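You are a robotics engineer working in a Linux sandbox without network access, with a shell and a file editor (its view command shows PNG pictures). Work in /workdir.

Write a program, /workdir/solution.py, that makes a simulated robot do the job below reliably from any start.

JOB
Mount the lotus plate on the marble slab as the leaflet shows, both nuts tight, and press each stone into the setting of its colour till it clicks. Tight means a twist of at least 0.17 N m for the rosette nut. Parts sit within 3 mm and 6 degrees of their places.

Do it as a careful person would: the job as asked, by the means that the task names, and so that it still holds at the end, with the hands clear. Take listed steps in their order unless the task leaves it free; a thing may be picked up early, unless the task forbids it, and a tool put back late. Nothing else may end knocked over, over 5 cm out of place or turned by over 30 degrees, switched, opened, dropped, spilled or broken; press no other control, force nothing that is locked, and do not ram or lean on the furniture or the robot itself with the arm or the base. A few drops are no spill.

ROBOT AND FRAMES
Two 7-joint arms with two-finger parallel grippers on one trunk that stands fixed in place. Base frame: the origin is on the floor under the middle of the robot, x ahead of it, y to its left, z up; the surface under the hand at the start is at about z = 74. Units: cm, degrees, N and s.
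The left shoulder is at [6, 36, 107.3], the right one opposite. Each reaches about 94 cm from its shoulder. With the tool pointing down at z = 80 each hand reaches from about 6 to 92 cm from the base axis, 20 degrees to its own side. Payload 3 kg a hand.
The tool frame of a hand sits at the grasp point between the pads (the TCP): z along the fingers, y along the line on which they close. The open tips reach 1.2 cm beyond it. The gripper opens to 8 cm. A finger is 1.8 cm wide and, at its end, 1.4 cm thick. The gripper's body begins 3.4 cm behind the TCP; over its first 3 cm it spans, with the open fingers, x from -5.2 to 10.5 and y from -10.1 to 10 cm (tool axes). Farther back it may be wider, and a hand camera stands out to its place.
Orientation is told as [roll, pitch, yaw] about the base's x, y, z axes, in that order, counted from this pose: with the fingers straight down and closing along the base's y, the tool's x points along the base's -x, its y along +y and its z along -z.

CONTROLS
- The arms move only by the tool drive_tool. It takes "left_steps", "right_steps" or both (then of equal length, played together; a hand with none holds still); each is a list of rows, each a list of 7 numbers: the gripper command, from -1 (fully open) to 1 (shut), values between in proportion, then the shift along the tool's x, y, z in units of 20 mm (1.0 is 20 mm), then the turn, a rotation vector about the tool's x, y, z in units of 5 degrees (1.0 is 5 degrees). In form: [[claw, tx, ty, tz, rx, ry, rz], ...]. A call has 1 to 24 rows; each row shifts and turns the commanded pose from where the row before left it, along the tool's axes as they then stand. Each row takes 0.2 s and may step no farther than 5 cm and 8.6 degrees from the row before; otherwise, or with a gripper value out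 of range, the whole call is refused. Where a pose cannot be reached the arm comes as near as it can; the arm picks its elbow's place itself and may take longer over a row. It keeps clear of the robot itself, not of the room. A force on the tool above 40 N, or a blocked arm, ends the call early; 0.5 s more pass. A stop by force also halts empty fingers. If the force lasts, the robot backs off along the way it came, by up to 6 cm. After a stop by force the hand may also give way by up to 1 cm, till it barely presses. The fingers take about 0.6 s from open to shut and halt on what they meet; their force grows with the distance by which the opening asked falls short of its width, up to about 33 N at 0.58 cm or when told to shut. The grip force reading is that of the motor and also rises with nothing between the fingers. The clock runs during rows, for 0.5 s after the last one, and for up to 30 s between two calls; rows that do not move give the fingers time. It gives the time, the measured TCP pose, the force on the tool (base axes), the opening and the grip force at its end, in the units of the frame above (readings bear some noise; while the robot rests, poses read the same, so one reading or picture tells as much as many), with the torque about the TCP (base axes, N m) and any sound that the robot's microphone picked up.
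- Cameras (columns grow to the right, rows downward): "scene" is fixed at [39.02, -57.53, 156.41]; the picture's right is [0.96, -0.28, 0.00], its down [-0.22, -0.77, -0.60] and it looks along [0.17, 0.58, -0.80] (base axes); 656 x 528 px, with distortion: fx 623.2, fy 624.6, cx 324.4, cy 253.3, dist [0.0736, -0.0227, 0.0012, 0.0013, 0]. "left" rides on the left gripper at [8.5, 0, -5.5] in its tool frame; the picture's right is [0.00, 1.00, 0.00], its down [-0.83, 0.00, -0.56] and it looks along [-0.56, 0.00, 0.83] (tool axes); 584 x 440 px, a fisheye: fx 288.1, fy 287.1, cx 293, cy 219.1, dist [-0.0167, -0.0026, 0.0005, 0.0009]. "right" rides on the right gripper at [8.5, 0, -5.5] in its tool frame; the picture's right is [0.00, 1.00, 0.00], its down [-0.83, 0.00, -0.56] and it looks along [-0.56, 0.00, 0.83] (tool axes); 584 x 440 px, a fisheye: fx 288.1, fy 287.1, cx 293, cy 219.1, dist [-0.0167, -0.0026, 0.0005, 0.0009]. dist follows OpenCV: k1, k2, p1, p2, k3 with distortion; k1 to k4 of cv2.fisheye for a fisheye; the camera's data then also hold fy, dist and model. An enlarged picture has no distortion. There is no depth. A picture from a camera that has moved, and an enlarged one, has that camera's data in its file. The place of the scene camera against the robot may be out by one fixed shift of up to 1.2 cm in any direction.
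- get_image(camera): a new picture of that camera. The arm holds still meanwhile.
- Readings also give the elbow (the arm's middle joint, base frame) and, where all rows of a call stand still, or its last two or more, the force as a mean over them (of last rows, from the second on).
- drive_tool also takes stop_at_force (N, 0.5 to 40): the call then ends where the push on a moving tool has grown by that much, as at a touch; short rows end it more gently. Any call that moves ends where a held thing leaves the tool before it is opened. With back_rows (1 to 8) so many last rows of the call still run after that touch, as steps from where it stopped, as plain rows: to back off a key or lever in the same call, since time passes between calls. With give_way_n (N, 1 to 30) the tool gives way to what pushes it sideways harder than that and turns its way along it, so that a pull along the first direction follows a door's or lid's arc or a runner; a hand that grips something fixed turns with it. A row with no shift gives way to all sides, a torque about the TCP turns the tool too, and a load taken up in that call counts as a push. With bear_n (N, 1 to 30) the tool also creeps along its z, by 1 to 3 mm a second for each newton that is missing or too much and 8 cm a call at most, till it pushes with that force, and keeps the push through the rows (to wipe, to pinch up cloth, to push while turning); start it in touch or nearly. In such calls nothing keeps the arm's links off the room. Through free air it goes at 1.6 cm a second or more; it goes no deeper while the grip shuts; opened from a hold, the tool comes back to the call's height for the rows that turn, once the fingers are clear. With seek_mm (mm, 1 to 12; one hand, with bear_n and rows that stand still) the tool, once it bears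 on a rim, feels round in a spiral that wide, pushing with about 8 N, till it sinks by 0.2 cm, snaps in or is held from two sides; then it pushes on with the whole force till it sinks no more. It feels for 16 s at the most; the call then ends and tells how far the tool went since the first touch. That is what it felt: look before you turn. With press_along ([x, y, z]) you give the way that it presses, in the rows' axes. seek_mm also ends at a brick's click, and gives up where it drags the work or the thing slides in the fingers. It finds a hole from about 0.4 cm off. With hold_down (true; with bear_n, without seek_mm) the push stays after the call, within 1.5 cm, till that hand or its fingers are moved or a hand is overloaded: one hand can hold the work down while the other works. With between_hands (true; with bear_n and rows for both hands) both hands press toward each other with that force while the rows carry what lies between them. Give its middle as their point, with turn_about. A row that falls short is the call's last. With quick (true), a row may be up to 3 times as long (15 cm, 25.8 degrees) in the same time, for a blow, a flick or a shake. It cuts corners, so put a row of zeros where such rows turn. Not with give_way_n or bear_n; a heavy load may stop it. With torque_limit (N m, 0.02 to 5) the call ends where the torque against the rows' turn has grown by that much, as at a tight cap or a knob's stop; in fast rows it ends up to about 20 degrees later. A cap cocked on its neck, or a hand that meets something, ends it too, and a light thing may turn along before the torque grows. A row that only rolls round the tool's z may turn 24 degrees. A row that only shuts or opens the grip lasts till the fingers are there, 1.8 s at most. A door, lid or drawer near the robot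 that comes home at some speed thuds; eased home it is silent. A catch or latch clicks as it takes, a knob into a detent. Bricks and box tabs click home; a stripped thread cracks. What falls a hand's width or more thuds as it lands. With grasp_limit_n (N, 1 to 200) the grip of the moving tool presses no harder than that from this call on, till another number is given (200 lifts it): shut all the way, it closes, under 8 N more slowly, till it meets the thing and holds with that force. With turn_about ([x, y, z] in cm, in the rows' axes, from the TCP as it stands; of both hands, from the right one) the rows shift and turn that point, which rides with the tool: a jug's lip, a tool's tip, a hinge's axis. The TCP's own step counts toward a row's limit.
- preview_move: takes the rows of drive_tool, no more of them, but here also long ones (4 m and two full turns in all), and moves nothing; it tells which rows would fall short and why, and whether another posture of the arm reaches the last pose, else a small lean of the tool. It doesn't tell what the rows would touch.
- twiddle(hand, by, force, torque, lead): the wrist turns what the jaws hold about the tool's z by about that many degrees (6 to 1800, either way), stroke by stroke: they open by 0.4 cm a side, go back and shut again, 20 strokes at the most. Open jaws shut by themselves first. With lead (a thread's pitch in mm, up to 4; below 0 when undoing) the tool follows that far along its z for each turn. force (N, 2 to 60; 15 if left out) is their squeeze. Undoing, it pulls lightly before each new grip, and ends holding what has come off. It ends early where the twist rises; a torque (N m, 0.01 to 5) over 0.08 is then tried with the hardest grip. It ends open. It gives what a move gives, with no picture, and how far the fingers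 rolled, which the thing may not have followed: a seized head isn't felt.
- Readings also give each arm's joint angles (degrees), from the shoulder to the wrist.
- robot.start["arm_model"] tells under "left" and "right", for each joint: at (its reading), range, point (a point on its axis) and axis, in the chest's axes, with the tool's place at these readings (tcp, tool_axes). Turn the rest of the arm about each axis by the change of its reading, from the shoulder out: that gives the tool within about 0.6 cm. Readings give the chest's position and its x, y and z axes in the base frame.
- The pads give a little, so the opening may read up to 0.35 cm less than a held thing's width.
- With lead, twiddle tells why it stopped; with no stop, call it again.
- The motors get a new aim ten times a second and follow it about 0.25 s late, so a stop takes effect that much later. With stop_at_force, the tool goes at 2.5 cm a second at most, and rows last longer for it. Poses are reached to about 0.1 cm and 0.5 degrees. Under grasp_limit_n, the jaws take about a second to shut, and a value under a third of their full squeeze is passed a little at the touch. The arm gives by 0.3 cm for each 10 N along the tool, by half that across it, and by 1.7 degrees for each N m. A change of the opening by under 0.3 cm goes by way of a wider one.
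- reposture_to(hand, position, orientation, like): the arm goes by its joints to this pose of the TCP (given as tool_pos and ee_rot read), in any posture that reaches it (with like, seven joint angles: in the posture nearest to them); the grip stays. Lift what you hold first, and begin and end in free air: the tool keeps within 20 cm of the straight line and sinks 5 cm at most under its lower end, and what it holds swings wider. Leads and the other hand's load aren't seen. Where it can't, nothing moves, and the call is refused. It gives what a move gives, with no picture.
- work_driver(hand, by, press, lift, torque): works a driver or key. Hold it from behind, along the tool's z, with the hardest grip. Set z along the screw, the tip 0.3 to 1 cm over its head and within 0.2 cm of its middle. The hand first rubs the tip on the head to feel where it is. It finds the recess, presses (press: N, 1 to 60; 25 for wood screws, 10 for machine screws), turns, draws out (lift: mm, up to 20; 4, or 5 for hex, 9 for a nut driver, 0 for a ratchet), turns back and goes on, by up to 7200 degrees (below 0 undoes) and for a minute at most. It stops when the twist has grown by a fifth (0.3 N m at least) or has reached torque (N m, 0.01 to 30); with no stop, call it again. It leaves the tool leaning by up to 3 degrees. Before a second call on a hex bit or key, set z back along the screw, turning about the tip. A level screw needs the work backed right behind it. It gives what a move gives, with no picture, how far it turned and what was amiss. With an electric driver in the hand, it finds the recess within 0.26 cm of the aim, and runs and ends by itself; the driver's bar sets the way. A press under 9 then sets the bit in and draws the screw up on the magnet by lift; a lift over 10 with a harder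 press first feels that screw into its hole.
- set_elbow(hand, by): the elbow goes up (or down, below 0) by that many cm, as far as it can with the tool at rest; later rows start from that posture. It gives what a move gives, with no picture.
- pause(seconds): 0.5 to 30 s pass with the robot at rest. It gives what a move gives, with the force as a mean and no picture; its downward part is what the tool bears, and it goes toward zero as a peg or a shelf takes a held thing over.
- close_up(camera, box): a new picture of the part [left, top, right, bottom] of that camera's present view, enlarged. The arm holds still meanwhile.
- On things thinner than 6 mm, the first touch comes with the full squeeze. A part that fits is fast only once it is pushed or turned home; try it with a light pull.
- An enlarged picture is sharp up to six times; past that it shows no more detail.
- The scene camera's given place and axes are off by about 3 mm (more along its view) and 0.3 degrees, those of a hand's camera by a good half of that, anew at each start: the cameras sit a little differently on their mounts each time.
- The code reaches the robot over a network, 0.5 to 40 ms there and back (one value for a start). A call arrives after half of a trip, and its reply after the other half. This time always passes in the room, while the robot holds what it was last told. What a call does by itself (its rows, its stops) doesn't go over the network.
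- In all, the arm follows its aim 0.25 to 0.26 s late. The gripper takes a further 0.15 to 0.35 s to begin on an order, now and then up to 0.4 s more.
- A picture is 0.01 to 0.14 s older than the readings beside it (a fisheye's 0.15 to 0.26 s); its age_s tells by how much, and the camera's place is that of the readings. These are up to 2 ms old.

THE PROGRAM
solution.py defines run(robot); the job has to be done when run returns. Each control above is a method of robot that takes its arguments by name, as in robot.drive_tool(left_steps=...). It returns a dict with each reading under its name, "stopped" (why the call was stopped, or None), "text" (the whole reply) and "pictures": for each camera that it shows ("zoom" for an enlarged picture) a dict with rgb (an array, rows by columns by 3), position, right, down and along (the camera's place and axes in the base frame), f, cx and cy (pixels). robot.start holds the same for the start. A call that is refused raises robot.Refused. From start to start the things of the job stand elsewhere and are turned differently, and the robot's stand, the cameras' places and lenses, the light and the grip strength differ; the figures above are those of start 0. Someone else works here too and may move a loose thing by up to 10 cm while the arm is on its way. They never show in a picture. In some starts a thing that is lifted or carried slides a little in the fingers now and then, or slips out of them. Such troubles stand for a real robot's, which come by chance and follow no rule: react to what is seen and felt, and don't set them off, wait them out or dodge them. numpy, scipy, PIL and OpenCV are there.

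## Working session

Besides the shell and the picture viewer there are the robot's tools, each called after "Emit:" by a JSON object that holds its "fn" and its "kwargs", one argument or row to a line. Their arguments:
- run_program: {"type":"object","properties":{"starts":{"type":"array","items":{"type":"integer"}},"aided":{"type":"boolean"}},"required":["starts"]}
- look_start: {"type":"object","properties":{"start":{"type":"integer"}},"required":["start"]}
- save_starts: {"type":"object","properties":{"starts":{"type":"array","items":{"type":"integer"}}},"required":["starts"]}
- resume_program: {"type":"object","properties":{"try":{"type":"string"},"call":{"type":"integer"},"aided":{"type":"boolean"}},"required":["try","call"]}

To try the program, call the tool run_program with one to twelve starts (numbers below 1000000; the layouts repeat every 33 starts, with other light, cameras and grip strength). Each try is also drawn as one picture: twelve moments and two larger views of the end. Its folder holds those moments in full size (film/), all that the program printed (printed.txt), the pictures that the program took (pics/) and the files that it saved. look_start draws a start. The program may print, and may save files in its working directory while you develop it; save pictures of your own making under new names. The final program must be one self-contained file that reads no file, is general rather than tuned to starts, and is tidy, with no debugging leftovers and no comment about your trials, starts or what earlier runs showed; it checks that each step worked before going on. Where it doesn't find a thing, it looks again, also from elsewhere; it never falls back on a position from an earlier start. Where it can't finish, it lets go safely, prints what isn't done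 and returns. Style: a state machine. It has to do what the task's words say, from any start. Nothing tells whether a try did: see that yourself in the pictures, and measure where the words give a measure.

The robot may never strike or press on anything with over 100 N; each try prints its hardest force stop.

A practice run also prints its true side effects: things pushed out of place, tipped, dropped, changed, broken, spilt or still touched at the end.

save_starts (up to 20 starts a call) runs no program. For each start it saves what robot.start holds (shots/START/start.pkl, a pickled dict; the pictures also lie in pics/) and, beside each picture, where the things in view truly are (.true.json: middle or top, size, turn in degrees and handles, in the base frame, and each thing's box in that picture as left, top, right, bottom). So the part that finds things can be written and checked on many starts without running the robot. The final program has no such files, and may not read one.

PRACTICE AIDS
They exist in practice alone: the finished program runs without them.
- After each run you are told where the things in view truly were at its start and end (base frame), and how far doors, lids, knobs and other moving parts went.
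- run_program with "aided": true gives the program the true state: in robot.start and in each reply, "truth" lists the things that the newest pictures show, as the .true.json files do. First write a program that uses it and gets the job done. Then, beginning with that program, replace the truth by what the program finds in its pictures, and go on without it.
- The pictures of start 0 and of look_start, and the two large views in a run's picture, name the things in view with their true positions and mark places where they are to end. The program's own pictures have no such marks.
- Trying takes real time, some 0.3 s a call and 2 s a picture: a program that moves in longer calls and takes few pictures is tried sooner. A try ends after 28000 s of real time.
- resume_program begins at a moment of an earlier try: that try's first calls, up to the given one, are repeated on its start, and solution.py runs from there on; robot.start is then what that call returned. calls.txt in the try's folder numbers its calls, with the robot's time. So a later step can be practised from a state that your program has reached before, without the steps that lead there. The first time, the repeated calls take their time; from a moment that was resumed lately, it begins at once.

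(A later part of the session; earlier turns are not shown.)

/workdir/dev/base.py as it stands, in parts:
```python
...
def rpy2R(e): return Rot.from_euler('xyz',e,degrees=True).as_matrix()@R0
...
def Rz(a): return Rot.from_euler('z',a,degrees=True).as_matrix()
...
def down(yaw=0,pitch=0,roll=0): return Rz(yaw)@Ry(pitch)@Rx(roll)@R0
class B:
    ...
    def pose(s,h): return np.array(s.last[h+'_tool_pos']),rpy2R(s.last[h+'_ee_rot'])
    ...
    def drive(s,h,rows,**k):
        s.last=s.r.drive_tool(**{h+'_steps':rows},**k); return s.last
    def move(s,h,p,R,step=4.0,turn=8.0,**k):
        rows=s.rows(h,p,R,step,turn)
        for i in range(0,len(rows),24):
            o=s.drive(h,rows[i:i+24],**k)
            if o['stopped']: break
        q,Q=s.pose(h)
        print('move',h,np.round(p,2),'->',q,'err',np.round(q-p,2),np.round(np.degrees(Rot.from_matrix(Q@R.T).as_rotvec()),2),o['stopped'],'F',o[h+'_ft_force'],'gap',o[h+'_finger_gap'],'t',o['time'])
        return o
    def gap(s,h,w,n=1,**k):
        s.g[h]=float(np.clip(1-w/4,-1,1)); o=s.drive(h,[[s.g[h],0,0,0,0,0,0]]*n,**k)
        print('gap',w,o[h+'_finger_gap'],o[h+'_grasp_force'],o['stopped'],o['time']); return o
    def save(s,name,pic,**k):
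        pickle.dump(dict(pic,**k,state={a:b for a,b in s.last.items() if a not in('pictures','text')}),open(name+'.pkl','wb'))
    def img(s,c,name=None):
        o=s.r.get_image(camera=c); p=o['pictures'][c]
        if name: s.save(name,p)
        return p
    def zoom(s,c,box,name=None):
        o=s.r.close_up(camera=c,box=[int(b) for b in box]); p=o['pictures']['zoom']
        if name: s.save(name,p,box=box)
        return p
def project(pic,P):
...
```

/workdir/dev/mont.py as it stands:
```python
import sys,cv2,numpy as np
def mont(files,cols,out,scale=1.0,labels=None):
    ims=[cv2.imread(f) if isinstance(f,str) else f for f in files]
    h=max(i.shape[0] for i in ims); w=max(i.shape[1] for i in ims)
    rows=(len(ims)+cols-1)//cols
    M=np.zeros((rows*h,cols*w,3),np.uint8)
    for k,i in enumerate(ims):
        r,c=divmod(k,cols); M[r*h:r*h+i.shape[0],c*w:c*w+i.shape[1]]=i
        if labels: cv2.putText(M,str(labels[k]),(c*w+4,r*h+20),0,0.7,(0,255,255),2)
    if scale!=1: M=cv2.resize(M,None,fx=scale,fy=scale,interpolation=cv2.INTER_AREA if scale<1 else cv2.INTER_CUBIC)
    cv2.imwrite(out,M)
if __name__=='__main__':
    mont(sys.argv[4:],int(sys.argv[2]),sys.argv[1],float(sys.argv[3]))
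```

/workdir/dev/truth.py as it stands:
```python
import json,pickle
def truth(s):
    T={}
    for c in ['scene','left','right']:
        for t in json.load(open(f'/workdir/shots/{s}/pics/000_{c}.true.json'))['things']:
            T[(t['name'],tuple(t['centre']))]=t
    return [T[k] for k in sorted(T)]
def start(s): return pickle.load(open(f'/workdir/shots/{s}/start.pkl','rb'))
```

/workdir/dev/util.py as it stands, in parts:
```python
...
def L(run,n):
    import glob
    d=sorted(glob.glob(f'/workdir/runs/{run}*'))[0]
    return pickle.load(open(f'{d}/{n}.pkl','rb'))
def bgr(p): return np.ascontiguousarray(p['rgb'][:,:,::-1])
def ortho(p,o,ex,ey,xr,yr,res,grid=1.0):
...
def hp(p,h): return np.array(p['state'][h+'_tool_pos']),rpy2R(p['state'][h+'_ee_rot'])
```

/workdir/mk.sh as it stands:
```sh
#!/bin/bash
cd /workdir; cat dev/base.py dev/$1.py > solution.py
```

```bash
cd /workdir; cat > dev/e3.py <<'E'
CAM=np.array([8.5,0,-5.5])
def view(b,h,P,yaw,dist,ang,pitch=0):
    R=down(yaw,pitch); d=Rz(yaw)@np.array([np.sin(np.radians(ang)),0,-np.cos(np.radians(ang))])
    c=np.array(P)-d*dist
    b.move(h,c-R@CAM,R)
    b.last=b.r.pause(seconds=0.6)
def cam(b,h):
    q,R=b.pose(h); p=dict(b.r.start['pictures'][h]); s0=b.r.start
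    Ra=rpy2R(s0[h+'_ee_rot']); T=R@Ra.T
    p['position']=q+T@(p['position']-np.array(s0[h+'_tool_pos']))
    for k in('right','down','along'): p[k]=T@p[k]
    return p
def shot(b,h,P,rad,name):
    c=cam(b,h); u,v=project(c,P)[0]; half=288*rad/np.linalg.norm(c['position']-P)
    return b.zoom(h,[max(u-half,0),max(v-half,0),min(u+half,583),min(v+half,439)],name)
def run(robot):
    b=B(robot)
    b.move('right',[45,-40,105],down())
    pl=np.array([70.5,22.8,75.8])
    for k,(yaw,ang,pitch) in enumerate([(0,20,0),(90,20,0),(0,25,-20),(-90,20,0),(-180,20,0),(-90,45,-20)]):
        view(b,'left',pl,yaw,21,ang,pitch)
        b.img('left','pf%d'%k)
        shot(b,'left',pl,11,'pw%d'%k)
        shot(b,'left',pl,5.5,'pc%d'%k)
    view(b,'left',[66,8.5,78],-90,14,45,-15); shot(b,'left',np.array([66,8.5,78]),2.4,'stud0')
    view(b,'left',[66,8.5,78],0,14,45,-15); shot(b,'left',np.array([66,8.5,78]),2.4,'stud1')
    view(b,'left',[66,0,77.2],0,27,15,0); b.img('left','slabf'); shot(b,'left',np.array([66,0,77.2]),14,'slab')
    shot(b,'left',np.array([66,8.5,78]),4.5,'stud2');shot(b,'left',np.array([66,-8.5,78]),4.5,'stud3')
    T={}
    for t in robot.start['truth']: print(t['name'],t['centre'])
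    b.gap('left',0,4); c=cam(b,'left'); shot(b,'left',b.pose('left')[0],2.2,'closed'); b.gap('left',8,4);b.img('left','open')
    nut=[t for t in robot.start['truth'] if 'nut' in t['name']]; nut=np.array(max(nut,key=lambda t:t['centre'][1])['centre'])
    for k,(yaw,ang,pitch) in enumerate([(0,0,0),(0,50,-22),(-90,50,-22)]):
        view(b,'left',nut,yaw,15,ang,pitch); shot(b,'left',nut,2.5,'nut%d'%k)
    b.move('left',[45,35,105],down())
    for nm in ['red stone','orange stone']:
        st=np.array([t for t in robot.start['truth'] if t['name']==nm][0]['centre'])
        for k,(yaw,ang,pitch) in enumerate([(0,0,0),(0,50,-22),(90,50,-22)]):
            view(b,'right',st,yaw,15,ang,pitch); shot(b,'right',st,2.5,nm[:3]+'%d'%k)
E
./mk.sh e3; cd dev; python3 -c "
from truth import *
for t in truth(12): print(t['name'],t['centre'])"
```

```text
black stone [77.0, -27.3, 76.0]
blue stone [64.4, -15.1, 76.0]
blue work t-shirt [64.9, 44.1, 79.0]
green stone [80.0, -14.4, 76.0]
grey work board [67.0, 0.0, 74.6]
lotus plate [70.5, 22.8, 76.0]
marble slab [66.0, 0.0, 77.0]
orange stone [55.3, -19.9, 76.0]
pink stone [81.4, 0.1, 76.0]
purple stone [78.3, -8.1, 76.0]
red stone [47.8, -7.0, 75.4]
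rosette nut [47.0, 5.7, 74.9]
rosette nut [52.8, 7.3, 76.1]
teal stone [74.9, -21.4, 76.0]
white stone [82.0, -3.3, 76.0]
yellow stone [81.3, -24.0, 76.0]
```

Emit:
{"fn": "run_program", "kwargs": {
  "starts": [12],
  "aided": true
}}

```text
start 12: the program ran to its end; ended at 71 s after 75 calls; force stops 0; side effects: none; picture: runs/005_start12/film.png
truly, at the start (base frame, cm): marble slab middle [66.0, 0.0, 77.0], turned -90.0 degrees; lotus plate middle [70.5, 22.8, 76.0], turned 0.0 degrees; rosette nut middle [52.8, 7.3, 76.1], turned -42.0 degrees; rosette nut middle [47.0, 5.7, 74.9], turned 109.0 degrees; white stone middle [82.0, -3.3, 76.0], turned 15.0 degrees; purple stone middle [78.3, -8.1, 76.0], turned 22.0 degrees; orange stone middle [55.3, -19.9, 76.0], turned -133.0 degrees; teal stone middle [74.9, -21.4, 76.0], turned -138.0 degrees; pink stone middle [81.4, 0.1, 76.0], turned -56.0 degrees; green stone middle [80.0, -14.4, 76.0], turned 153.0 degrees; black stone middle [77.0, -27.3, 76.0], turned 20.0 degrees; red stone middle [47.8, -7.0, 75.4], turned 92.0 degrees; blue stone middle [64.4, -15.1, 76.0], turned 96.0 degrees; yellow stone middle [81.3, -24.0, 76.0], turned 97.0 degrees; grey work board middle [67.0, 0.0, 74.6], turned -90.0 degrees; blue work t-shirt middle [64.9, 44.1, 79.0]
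truly, at the end (base frame, cm): marble slab middle [66.0, 0.0, 77.0], turned -90.0 degrees; lotus plate middle [70.5, 22.8, 76.0], turned 0.0 degrees; rosette nut middle [52.8, 7.3, 76.1], turned -42.0 degrees; rosette nut middle [47.0, 5.7, 74.9], turned 109.0 degrees; white stone middle [82.0, -3.3, 76.0], turned 15.0 degrees; purple stone middle [78.3, -8.1, 76.0], turned 22.0 degrees; orange stone middle [55.3, -19.9, 76.0], turned -133.0 degrees; teal stone middle [74.9, -21.4, 76.0], turned -138.0 degrees; pink stone middle [81.4, 0.1, 76.0], turned -56.0 degrees; green stone middle [80.0, -14.4, 76.0], turned 153.0 degrees; black stone middle [77.0, -27.3, 76.0], turned 20.0 degrees; red stone middle [47.8, -7.0, 75.4], turned 92.0 degrees; blue stone middle [64.4, -15.1, 76.0], turned 96.0 degrees; yellow stone middle [81.3, -24.0, 76.0], turned 97.0 degrees; grey work board middle [67.0, 0.0, 74.6], turned -90.0 degrees; folded blue t-shirt middle [69.6, -48.6, 76.9], turned -89.0 degrees
 [-0.5, -0.1, -0.8] gap 7.99 t 19.6
move left [70.5  27.78 88.39] -> [70.47 27.9  88.36] err [-0.03  0.12 -0.03] [-0.1   0.19  0.43] None F [-0.1, -0.5, 0.4] gap 7.99 t 23.7
move left [66.    8.77 84.79] -> [66.07  8.6  84.86] err [ 0.07 -0.17  0.07] [ 0.1  -0.1   0.03] None F [0.4, -0.6, 0.6] gap 7.99 t 26.4
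move left [65.73  8.5  84.79] -> [65.72  8.68 84.75] err [-0.01  0.18 -0.04] [-0.  -0.1 -0.1] None F [-0.5, -0.1, -0.2] gap 7.99 t 30.4
move left [67.51  0.   97.78] -> [6.752e+01 8.000e-02 9.774e+01] err [ 0.01  0.08 -0.04] [ 0.2 -0.1  0.1] None F [0.3, 0.1, 0.0] gap 7.99 t 33.0
marble slab [66.0, 0.0, 77.0]
lotus plate [70.5, 22.8, 76.0]
rosette nut [52.8, 7.3, 76.1]
rosette nut [47.0, 5.7, 74.9]
white stone [82.0, -3.3, 76.0]
purple stone [78.3, -8.1, 76.0]
orange stone [55.3, -19.9, 76.0]
teal stone [74.9, -21.4, 76.0]
pink stone [81.4, 0.1, 76.0]
green stone [80.0, -14.4, 76.0]
black stone [77.0, -27.3, 76.0]
red stone [47.8, -7.0, 75.4]
blue stone [64.4, -15.1, 76.0]
yellow stone [81.3, -24.0, 76.0]
grey work board [67.0, 0.0, 74.6]
blue work t-shirt [64.9, 44.1, 79.0]
gap 0 0.0 30.4 None 36.1
gap 8 7.97 0.1 None 38.0
move left [61.3  7.3 85.6] -> [61.09  7.07 85.72] err [-0.21 -0.23  0.12] [-0.3  0.2  0.1] None F [0.2, 1.0, 0.9] gap 7.97 t 39.4
move left [51.25  7.3  83.83] -> [51.29  7.29 83.6 ] err [ 0.04 -0.01 -0.23] [ 0.  -0.3  0. ] None F [-0.1, -0.3, 0.6] gap 7.97 t 41.6
move left [52.8   8.85 83.83] -> [52.89  8.92 84.02] err [0.09 0.07 0.19] [ 0.2 -0.  -0.3] None F [-0.8, -0.2, 0.5] gap 7.97 t 45.6
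move left [ 45  35 105] -> [ 45.05  35.04 104.84] err [ 0.05  0.04 -0.16] [-0.3  0.   0. ] None F [0.2, 0.9, 0.4] gap 7.97 t 49.8
move right [56.3 -7.  84.9] -> [56.02 -7.02 85.05] err [-0.28 -0.02  0.15] [-0.1  0.1  0. ] None F [-0.2, 0.1, -0.1] gap 8.0 t 52.5
move right [46.25 -7.   83.13] -> [46.26 -6.9  83.29] err [0.01 0.1  0.16] [ 0.09 -0.2   0.04] None F [0.1, -0.1, 0.1] gap 8.0 t 54.8
move right [47.8  -8.55 83.13] -> [48.01 -8.54 82.88] err [ 0.21  0.01 -0.25] [-0.1  -0.19  0.23] None F [-0.7, -0.4, -0.3] gap 8.0 t 58.9
move right [ 63.8 -19.9  85.5] -> [ 63.67 -19.83  85.51] err [-0.13  0.07  0.01] [ 0.1  0.1 -0.2] None F [0.1, -0.1, 0.1] gap 8.0 t 62.9
move right [ 53.75 -19.9   83.73] -> [ 53.74 -19.99  83.88] err [-0.01 -0.09  0.15] [ 0.   0.  -0.1] None F [0.8, -0.4, -0.1] gap 8.0 t 65.4
move right [ 55.3  -21.45  83.73] -> [ 55.32 -21.5   83.61] err [ 0.02 -0.05 -0.12] [ 0.   -0.09  0.16] None F [-0.3, 0.0, 0.2] gap 8.0 t 69.6
```

```bash
cd /workdir; python3 - <<'E'
import sys; sys.path.insert(0,'dev')
from util import *
mont([bgr(L('005',n)) for n in 'nut0 nut1 nut2 red0 red1 red2 ora0 ora1 ora2'.split()],3,'view/a.png',0.85)
mont([bgr(L('005',n)) for n in 'stud0 stud1 stud2 slab closed pw0 pw5 pc5 pc0'.split()],3,'view/b.png',0.85)
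for n in 'nut0 nut1 nut2 red0 red1 red2'.split():
    p=L('005',n); print(n,hp(p,'left' if n[0]=='n' else 'right')[0],p['position'],p['f'])
E
```

```text
nut0 [61.1   7.04 85.73] [52.62  7.06 91.26] 1141.0
nut1 [51.3   7.26 83.63] [41.36  7.3  85.48] 1655.2
nut2 [52.9   8.94 84.01] [52.92 18.86 85.91] 1703.8
red0 [56.07 -7.08 84.96] [47.64 -7.01 90.46] 1141.0
red1 [46.3  -6.88 83.27] [36.41 -6.84 85.2 ] 1683.6
red2 [47.99 -8.55 82.86] [ 48.05 -18.45  84.84] 1672.5
```

View /workdir/view/a.png

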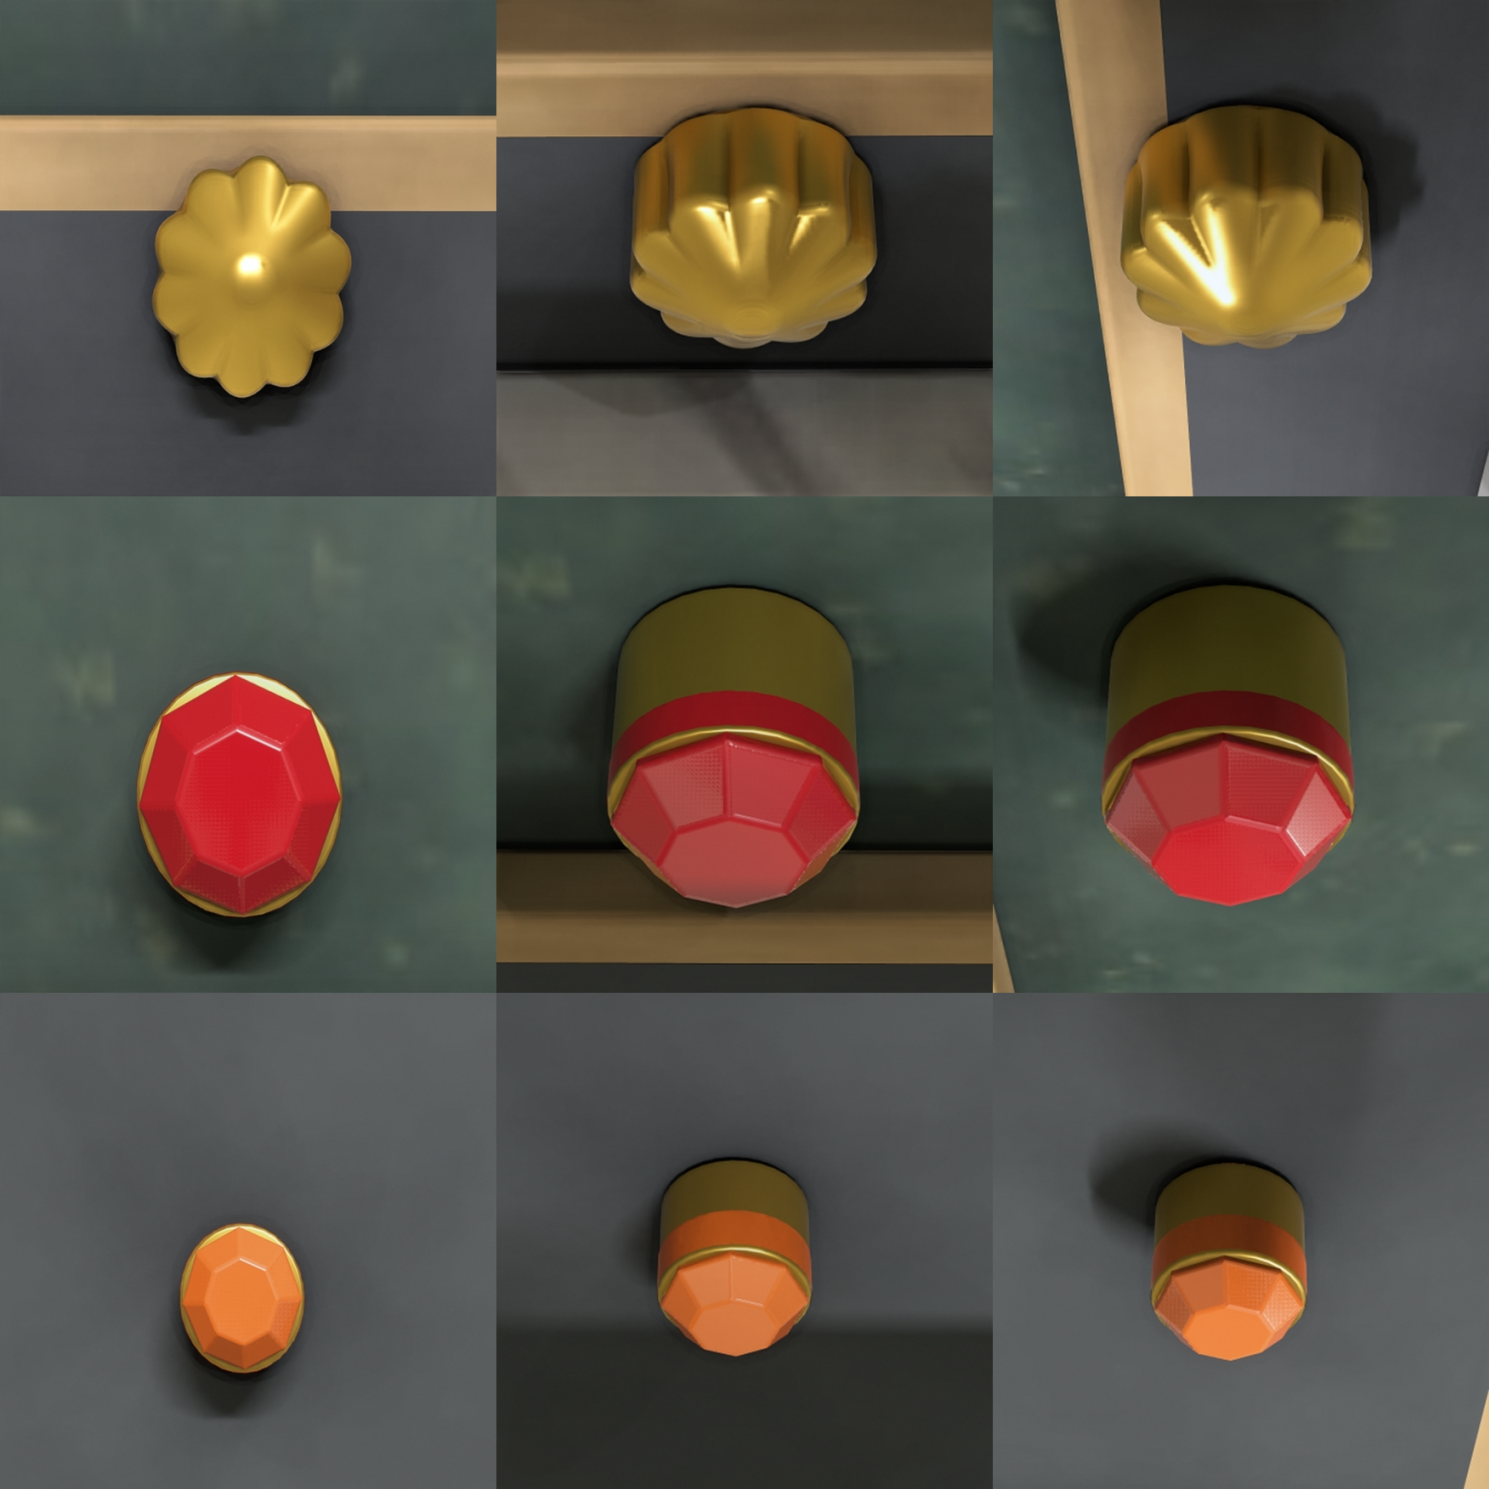

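View /workdir/view/b.png

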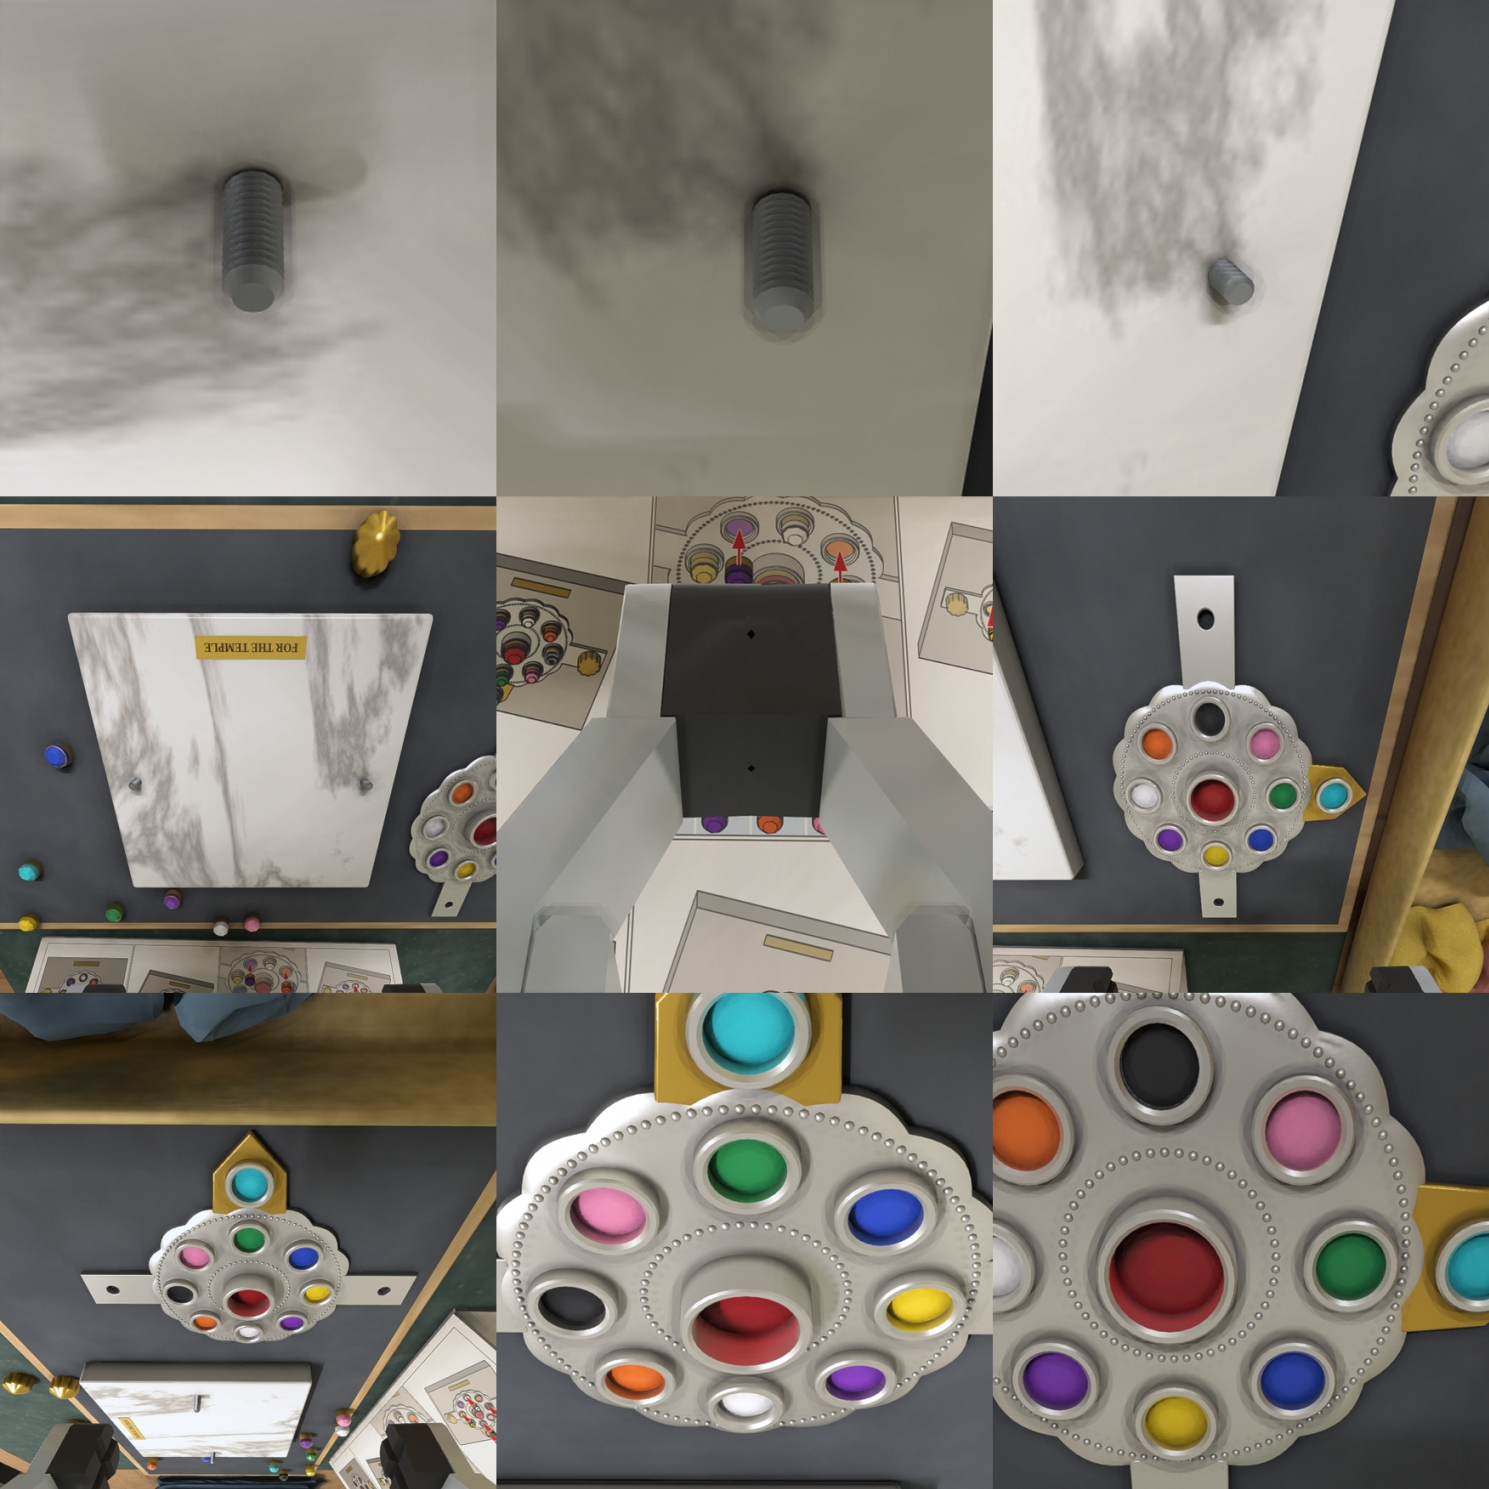

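```bash
cd /workdir; python3 - <<'E'
import sys; sys.path.insert(0,'dev')
from util import *
a=ortho(L('005','pw0'),[70.5,22.8,75.5],[0,1,0],[1,0,0],(-8,11),(-11,11),0.022)
b=ortho(L('005','slab'),[66,0,77.2],[0,1,0],[1,0,0],(-12,12),(-11,11),0.022)
cv2.imwrite('view/a.png',np.hstack([a,b]))
E
```

```text
(no output)
```

View /workdir/view/a.png

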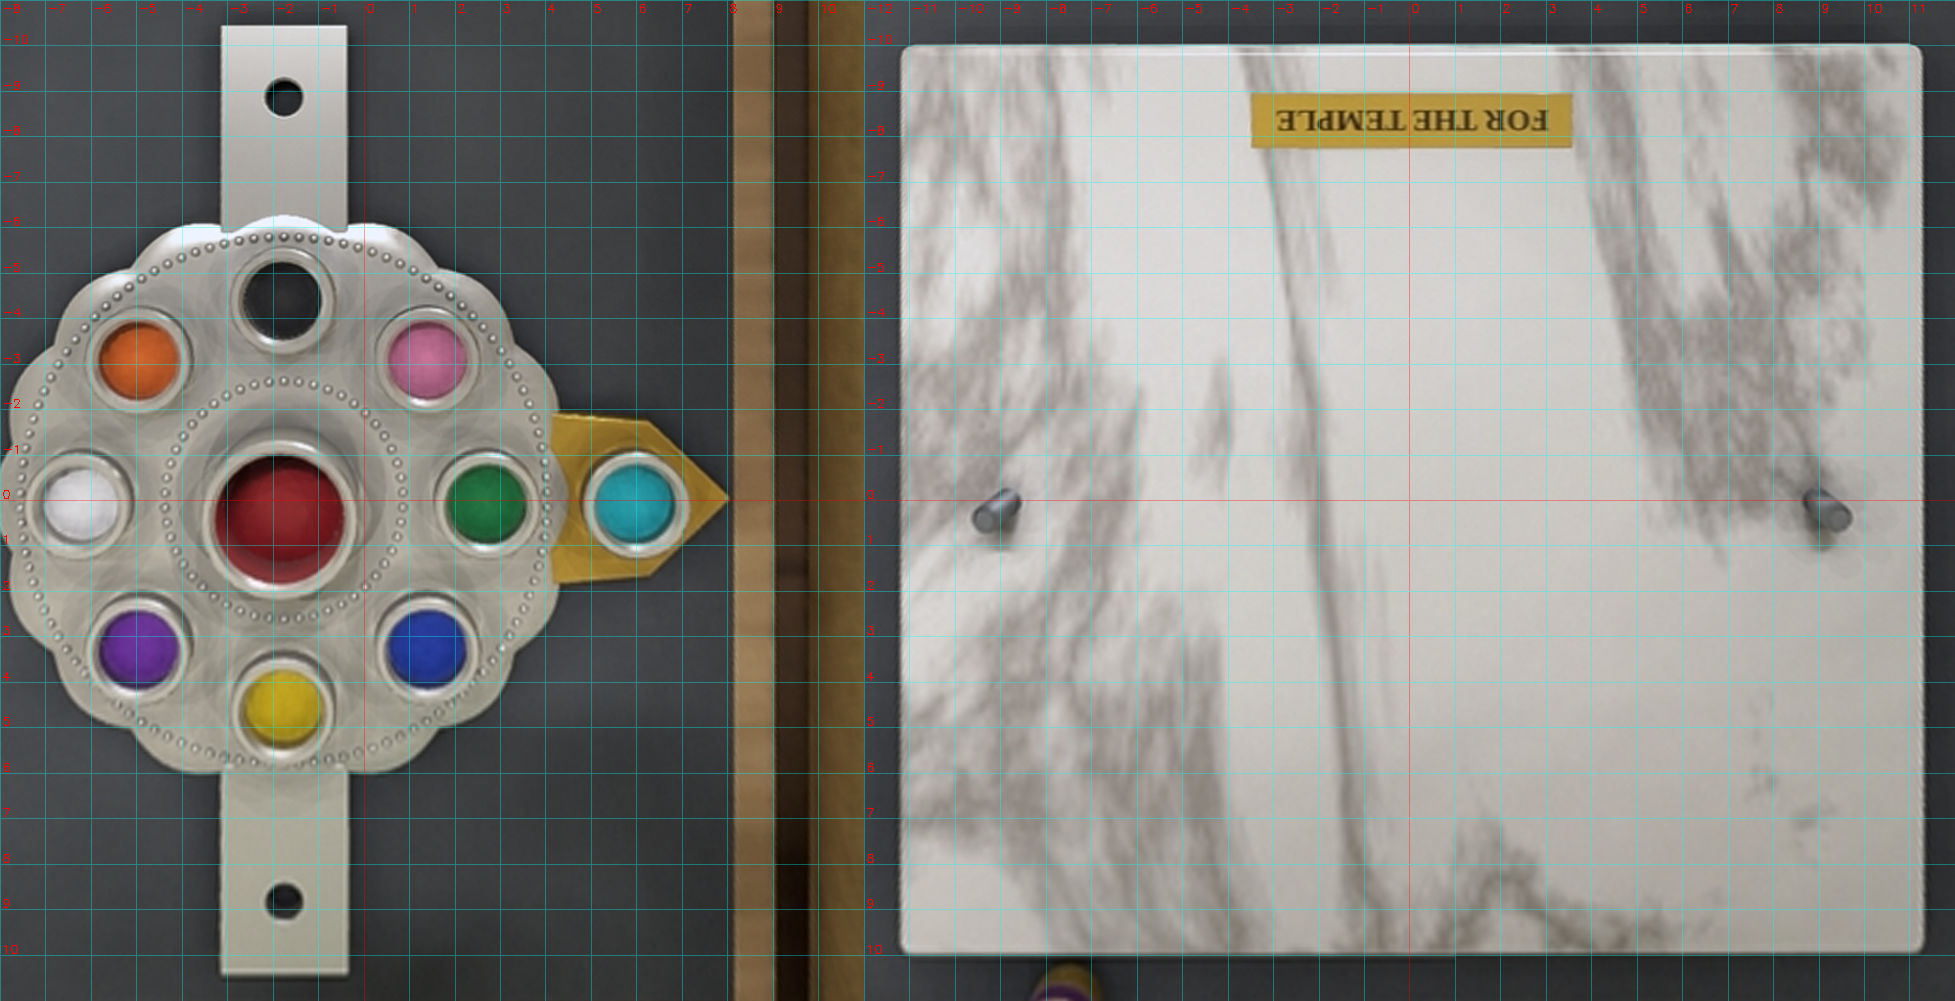

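```bash
cd /workdir; cat > dev/meas.py <<'E'
from util import *
from scipy.optimize import least_squares
def corrected(p,h,c):
    q,R=hp(p,h); o=dict(p); D=Rot.from_rotvec(R@np.radians(c[3:6])).as_matrix()
    o['position']=p['position']+R@c[:3]
    for k in('right','down','along'): o[k]=D@p[k]
    return o
def circ(c,r,z,n=40):
    a=np.arange(n)*2*np.pi/n
    P=np.stack([c[0]+r*np.cos(a),c[1]+r*np.sin(a),np.full(n,z)],1); N=np.stack([np.cos(a),np.sin(a),0*a],1)
    return P,N
def line(a,b,nrm,n=12):
    t=np.linspace(0,1,n)[:,None]; return np.array(a)*(1-t)+np.array(b)*t,np.tile(nrm,(n,1))
names='x y yaw ring rin zin teal zteal rbig zbig hole rhole ztop earw earl'.split()
x0=np.array([70.5,21.0,0,4.5,0.86,0.65,7.75,0.65,1.38,1.5,8.85,0.42,0.3,1.4,10.4]+[0]*6,float)
def model(x):
    d=dict(zip(names,x)); C=[]
    for k in range(8):
        if k==6: continue
        C.append(circ([d['ring']*np.cos(k*np.pi/4),d['ring']*np.sin(k*np.pi/4)],d['rin'],d['zin']))
    C.append(circ([0,d['teal']],d['rin'],d['zteal'])); C.append(circ([0,0],d['rbig'],d['zbig']))
    for s in(1,-1):
        C.append(circ([s*d['hole'],0],d['rhole'],d['ztop']))
        for t in(1,-1): C.append(line([s*7,t*d['earw'],d['ztop']],[s*10,t*d['earw'],d['ztop']],[0,t,0]))
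        C.append(line([s*d['earl'],-1.1,d['ztop']],[s*d['earl'],1.1,d['ztop']],[s,0,0]))
    P=np.vstack([c[0] for c in C]); N=np.vstack([c[1] for c in C]); R=Rz(d['yaw'])
    kind=np.concatenate([np.full(len(c[0]),i) for i,c in enumerate(C)])
    return P@R.T+[d['x'],d['y'],75.2],N@R.T,kind
V=[L('005',a+str(k)) for k in range(6) for a in('pw','pc')]
x=x0.copy()
for it,rng in enumerate([0.3,0.2,0.12,0.08,0.06]):
    obs=[]
    P,N,kind=model(x)
    for p in V:
        c=corrected(p,'left',x[-6:]); s=np.linspace(-rng,rng,41)
        uv=project(c,(P[:,None]+N[:,None]*s[None,:,None]).reshape(-1,3)).reshape(len(P),41,2).astype(np.float32)
        im=cv2.GaussianBlur(p['rgb'].astype(np.float32),(0,0),0.8)
        prof=cv2.remap(im,uv[...,0],uv[...,1],cv2.INTER_LINEAR)
        g=np.linalg.norm(np.gradient(prof,axis=1),axis=2); j=g[:,1:-1].argmax(1)+1
        ok=((uv>2)&(uv<581)).all((1,2))&(j>1)&(j<39)
        # straight edges: only those whose side face is hidden
        st=np.isin(kind,[10,11,12,14,15,16]); away=((P-c['position'])*N).sum(1)>0
        hole=np.isin(kind,[9,13])
        ok&=(~st|away)&(~hole|~away)
        e=uv[np.arange(len(P)),j]; T=np.cross(N,[0,0,1]); t=project(c,P+T*0.01)-project(c,P); n=np.stack([t[:,1],-t[:,0]],1); n/=np.linalg.norm(n,axis=1)[:,None]
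        obs.append((p,ok,e,n))
    def res(x):
        P,_,_=model(x)
        return np.concatenate([((project(corrected(p,'left',x[-6:]),P[ok])-e[ok])*n[ok]).sum(1) for p,ok,e,n in obs])
    r=least_squares(res,x,loss='cauchy',f_scale=0.7); x=r.x
    print(it,np.median(np.abs(r.fun)),dict(zip(names,x.round(3).tolist())),x[-6:].round(3))
i=0
for p,ok,e,n in obs:
    print(round(np.median(np.abs(r.fun[i:i+ok.sum()])),2),end=' '); i+=ok.sum()
np.save('/workdir/dev/cal005.npy',x[-6:])
E
cd dev; python3 meas.py
```

```text
0 0.4170517198954128 {'x': 70.504, 'y': 21.032, 'yaw': 0.063, 'ring': 4.406, 'rin': 0.849, 'zin': 0.684, 'teal': 7.593, 'zteal': 0.663, 'rbig': 1.344, 'zbig': 1.45, 'hole': 8.826, 'rhole': 0.399, 'ztop': 0.285, 'earw': 1.396, 'earl': 10.42} [-0.08  -0.074  0.029 -0.126  0.125 -0.033]
1 0.41750037168814247 {'x': 70.505, 'y': 21.034, 'yaw': 0.075, 'ring': 4.403, 'rin': 0.851, 'zin': 0.687, 'teal': 7.595, 'zteal': 0.669, 'rbig': 1.344, 'zbig': 1.454, 'hole': 8.823, 'rhole': 0.4, 'ztop': 0.286, 'earw': 1.397, 'earl': 10.417} [-0.085 -0.077  0.033 -0.135  0.128 -0.031]
2 0.3661709855723033 {'x': 70.506, 'y': 21.034, 'yaw': 0.083, 'ring': 4.403, 'rin': 0.851, 'zin': 0.689, 'teal': 7.592, 'zteal': 0.671, 'rbig': 1.344, 'zbig': 1.456, 'hole': 8.823, 'rhole': 0.398, 'ztop': 0.285, 'earw': 1.395, 'earl': 10.417} [-0.089 -0.077  0.03  -0.135  0.136 -0.038]
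3 0.3520884347643707 {'x': 70.506, 'y': 21.036, 'yaw': 0.077, 'ring': 4.402, 'rin': 0.85, 'zin': 0.693, 'teal': 7.593, 'zteal': 0.674, 'rbig': 1.344, 'zbig': 1.461, 'hole': 8.816, 'rhole': 0.397, 'ztop': 0.294, 'earw': 1.395, 'earl': 10.41} [-0.086 -0.077  0.034 -0.137  0.122 -0.034]
4 0.33009367401540396 {'x': 70.505, 'y': 21.037, 'yaw': 0.065, 'ring': 4.401, 'rin': 0.849, 'zin': 0.693, 'teal': 7.596, 'zteal': 0.673, 'rbig': 1.344, 'zbig': 1.457, 'hole': 8.815, 'rhole': 0.395, 'ztop': 0.288, 'earw': 1.395, 'earl': 10.409} [-0.084 -0.065  0.041 -0.109  0.114 -0.017]
0.33 0.31 0.3 0.27 0.28 0.35 0.32 0.46 0.52 0.41 0.28 0.32 
```

```bash
cd /workdir; cat >> dev/base.py <<'E'
CAM=np.array([8.5,0,-5.5])
def cam(b,h):
    q,R=b.pose(h); s0=b.r.start; p=dict(position=q+R@CAM,right=R[:,1],down=R@np.array([-.8267,0,-.5627]),along=R@np.array([-.5627,0,.8267]),f=288.1,fy=287.1,cx=293,cy=219.1,model='fisheye',dist=[-0.0167,-0.0026,0.0005,0.0009])
    return p
def shot(b,h,P,rad,name=None):
    P=np.array(P); c=cam(b,h); u,v=project(c,P)[0]; half=288*rad/np.linalg.norm(c['position']-P)
    return b.zoom(h,[max(u-half,0),max(v-half,0),min(u+half,583),min(v+half,439)],name)
def show(o,h,tag=''):
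    skip=('left_','right_','chest','time:','left j','right j')
    extra=[l for l in o['text'].split('\n') if not l.startswith(skip)]
    print(tag,'t',o['time'],o[h+'_tool_pos'],o[h+'_ee_rot'],'F',o[h+'_ft_force'],'M',o[h+'_moment'],'gap',o[h+'_finger_gap'],o[h+'_grasp_force'],'|',o['stopped'],'|',extra,[k for k in o if not k.startswith(skip) and k not in('stopped','text','time','pictures','truth')])
def tr(b,name):
    return [(t['centre'],t.get('yaw'),t.get('tilt')) for t in b.last.get('truth',[]) if t['name']==name]
E
cat > dev/e4.py <<'E'
def run(robot):
    b=B(robot); h='left'
    b.move('right',[45,-40,105],down())
    P=np.array([70.5,21.035,80])
    b.gap(h,4.4)
    b.move(h,P,down())
    for k in range(2): b.last=robot.pause(seconds=0.5); show(b.last,h,'pause')
    for k in range(2): show(b.drive(h,[[b.g[h],0,0,0,0,0,0]]),h,'zero')
    for k in range(3): b.move(h,P,down())
    for k in range(3): show(b.drive(h,[[b.g[h],0.025,0,0,0,0,0]]),h,'0.5mm')
    b.move(h,P,down())
    P[2]=75.2+0.95+1.2
    b.move(h,P,down(),step=1,stop_at_force=5)
    b.move(h,P,down(),step=1,stop_at_force=5)
    show(b.drive(h,[[1,0,0,0,0,0,0]]),h,'grip'); b.g[h]=1
    shot(b,h,P,4)
    b.move(h,P+[0,0,5.5],down(),step=2)
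    b.last=robot.pause(seconds=1); show(b.last,h,'lifted')
    b.img(h,'held');shot(b,h,b.pose(h)[0]-[0,0,1.7],10,'heldz')
    Q=np.array([66,0,78.9+2.15+0.8])
    b.move(h,Q,down(-90)); b.move(h,Q,down(-90))
    b.img(h,'above');shot(b,h,[66,8.8,79],2.5,'above1');shot(b,h,[66,-8.8,79],2.5,'above2')
    b.img('scene')
    Q[2]=77.2+2.15-0.3
    show(b.move(h,Q,down(-90),step=0.3,stop_at_force=6),h,'down')
    shot(b,h,[66,8.8,78],2.5);shot(b,h,[66,-8.8,78],2.5)
    b.gap(h,4.6); b.move(h,Q+[0,0,8],down(-90))
    b.img(h,'mounted'); b.last=robot.get_image(camera=h); print(tr(b,'lotus plate'))
    # nut
    N=np.array([52.8,7.3,75.2+0.25+1.2])
    b.gap(h,4); b.move(h,N+[0,0,6],down(-90)); b.move(h,N+[0,0,1.5],down(-90));b.move(h,N,down(-90),step=0.5,stop_at_force=5)
    show(b.drive(h,[[1,0,0,0,0,0,0]]),h,'grip'); b.g[h]=1
    b.move(h,N+[0,0,5],down(-90)); shot(b,h,b.pose(h)[0],2.5,'nutheld')
    S=np.array([66,8.8,78.9+1.45+0.6])
    b.move(h,S,down(0));b.move(h,S,down(0)); shot(b,h,b.pose(h)[0]-[0,0,1.5],2.5,'nutabove')
    show(b.move(h,S-[0,0,2],down(0),step=0.2,stop_at_force=3),h,'touch')
    shot(b,h,b.pose(h)[0]-[0,0,1.5],2.5,'nuttouch')
    for k in range(1):
        b.last=robot.twiddle(hand=h,by=720,force=15,torque=0.22,lead=1.0); show(b.last,h,'twiddle')
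        print(b.last['text'])
        shot(b,h,b.pose(h)[0]-[0,0,1.5],2.5)
E
./mk.sh e4
```

```text
(no output)
```

Emit:
{"fn": "run_program", "kwargs": {
  "starts": [12],
  "aided": true
}}

```text
start 12: the program ran to its end; ended at 42 s after 49 calls; force stops 1, the hardest at 40 N; side effects: none; picture: runs/006_start12/film.png
truly, at the start (base frame, cm): marble slab middle [66.0, 0.0, 77.0], turned -90.0 degrees; lotus plate middle [70.5, 22.8, 76.0], turned 0.0 degrees; rosette nut middle [52.8, 7.3, 76.1], turned -42.0 degrees; rosette nut middle [47.0, 5.7, 74.9], turned 109.0 degrees; white stone middle [82.0, -3.3, 76.0], turned 15.0 degrees; purple stone middle [78.3, -8.1, 76.0], turned 22.0 degrees; orange stone middle [55.3, -19.9, 76.0], turned -133.0 degrees; teal stone middle [74.9, -21.4, 76.0], turned -138.0 degrees; pink stone middle [81.4, 0.1, 76.0], turned -56.0 degrees; green stone middle [80.0, -14.4, 76.0], turned 153.0 degrees; black stone middle [77.0, -27.3, 76.0], turned 20.0 degrees; red stone middle [47.8, -7.0, 75.4], turned 92.0 degrees; blue stone middle [64.4, -15.1, 76.0], turned 96.0 degrees; yellow stone middle [81.3, -24.0, 76.0], turned 97.0 degrees; grey work board middle [67.0, 0.0, 74.6], turned -90.0 degrees; blue work t-shirt middle [64.9, 44.1, 79.0]
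truly, at the end (base frame, cm): marble slab middle [66.0, 0.0, 77.0], turned -90.0 degrees; lotus plate middle [67.7, 0.1, 78.2], turned -90.0 degrees; rosette nut middle [52.8, 7.3, 76.1], turned -42.0 degrees; rosette nut middle [47.0, 5.7, 74.9], turned 109.0 degrees; white stone middle [82.0, -3.3, 76.0], turned 15.0 degrees; purple stone middle [78.3, -8.1, 76.0], turned 22.0 degrees; orange stone middle [55.3, -19.9, 76.0], turned -133.0 degrees; teal stone middle [74.9, -21.4, 76.0], turned -138.0 degrees; pink stone middle [81.4, 0.1, 76.0], turned -56.0 degrees; green stone middle [80.0, -14.4, 76.0], turned 153.0 degrees; black stone middle [77.0, -27.3, 76.0], turned 20.0 degrees; red stone middle [47.8, -7.0, 75.4], turned 92.0 degrees; blue stone middle [64.4, -15.1, 76.0], turned 96.0 degrees; yellow stone middle [81.3, -24.0, 76.0], turned 97.0 degrees; grey work board middle [67.0, 0.0, 74.6], turned -90.0 degrees; plaque leaflet middle [95.0, -3.9, 87.3], turned -92.0 degrees
.7, 0.3, -0.8] M [-0.02, -0.01, 0.01] gap 0.0 30.7 | None | ['stops so far: 1, the hardest at 40 N'] ['stops so far']
move left [52.8   7.3  81.65] -> [52.78  7.26 81.57] err [-0.02 -0.04 -0.08] [ 0.2  0.1 -0.2] None F [0.3, 0.8, -0.9] gap 0.0 t 34.3
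move left [66.    8.8  80.95] -> [66.02  8.86 80.97] err [0.02 0.06 0.02] [-0.1  0.4  0.2] None F [-0.1, 0.7, -0.2] gap 0.0 t 37.2
move left [66.    8.8  80.95] -> [65.99  8.74 80.97] err [-0.01 -0.06  0.02] [ 0.1 -0.1  0.2] None F [-0.6, -0.1, -0.6] gap 0.0 t 38.0
move left [66.    8.8  78.95] -> [65.97  8.83 80.13] err [-0.03  0.03  1.18] [ 0.1 -0.1  0.1] stopped in row 7 (left hand): the force on the tool changed by as much as was asked; the commanded pose now lies on the row's line, as far along as the tool got F [-0.8, 0.3, 0.2] gap 0.0 t 39.9
touch t 39.9 [65.97, 8.83, 80.13] [0.1, -0.1, 0.1] F [-0.8, 0.3, 0.2] M [-0.02, 0.01, -0.01] gap 0.0 30.4 | stopped in row 7 (left hand): the force on the tool changed by as much as was asked; the commanded pose now lies on the row's line, as far along as the tool got | ['stops so far: 1, the hardest at 40 N', "stopped in row 7 (left hand): the force on the tool changed by as much as was asked; the commanded pose now lies on the row's line, as far along as the tool got"] ['stops so far', 'stopped in row 7 (left hand)']
twiddle t 41.9 [65.98, 8.83, 80.13] [0.1, -0.1, 0.1] F [-0.1, -0.6, 0.0] M [-0.01, 0.0, 0.02] gap 0.0 30.0 | the jaws are shut, and hold nothing | ['stops so far: 1, the hardest at 40 N', 'fingers rolled: 0.0', 'strokes: 0', 'stopped: the jaws are shut, and hold nothing'] ['stops so far', 'fingers rolled', 'strokes']
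time: 41.9
left_tool_pos: [65.98, 8.83, 80.13]
left_ee_rot: [0.1, -0.1, 0.1]
left_ft_force: [-0.1, -0.6, 0.0]
left_mean force: [-0.06, 0.0, 0.05]
left_moment: [-0.01, 0.0, 0.02]
left_finger_gap: 0.0
left_grasp_force: 30.0
left_joint angles: [20.8, 40.7, 3.9, 101.3, -4.4, 38.2, 27.3]
left_elbow: [30.65, 26.15, 125.9]
right_tool_pos: [45.05, -40.0, 105.04]
right_ee_rot: [0.0, 0.0, 0.1]
right_ft_force: [-0.4, 0.5, 0.2]
right_mean force: [0.0, 0.0, 0.02]
right_moment: [-0.02, -0.03, 0.01]
right_finger_gap: 8.0
right_grasp_force: 0.0
right_joint angles: [-1.4, -26.0, -4.3, 148.3, -2.2, 57.7, -4.1]
right_elbow: [-0.51, -36.48, 139.46]
chest position: [-0.0, 0.0, 107.31]
chest axes: [[1.0, 0.0, 0.0], [0.0, 1.0, 0.0], [0.0, 0.0, 1.0]]
stops so far: 1, the hardest at 40 N
fingers rolled: 0.0
strokes: 0
stopped: the jaws are shut, and hold nothing
```

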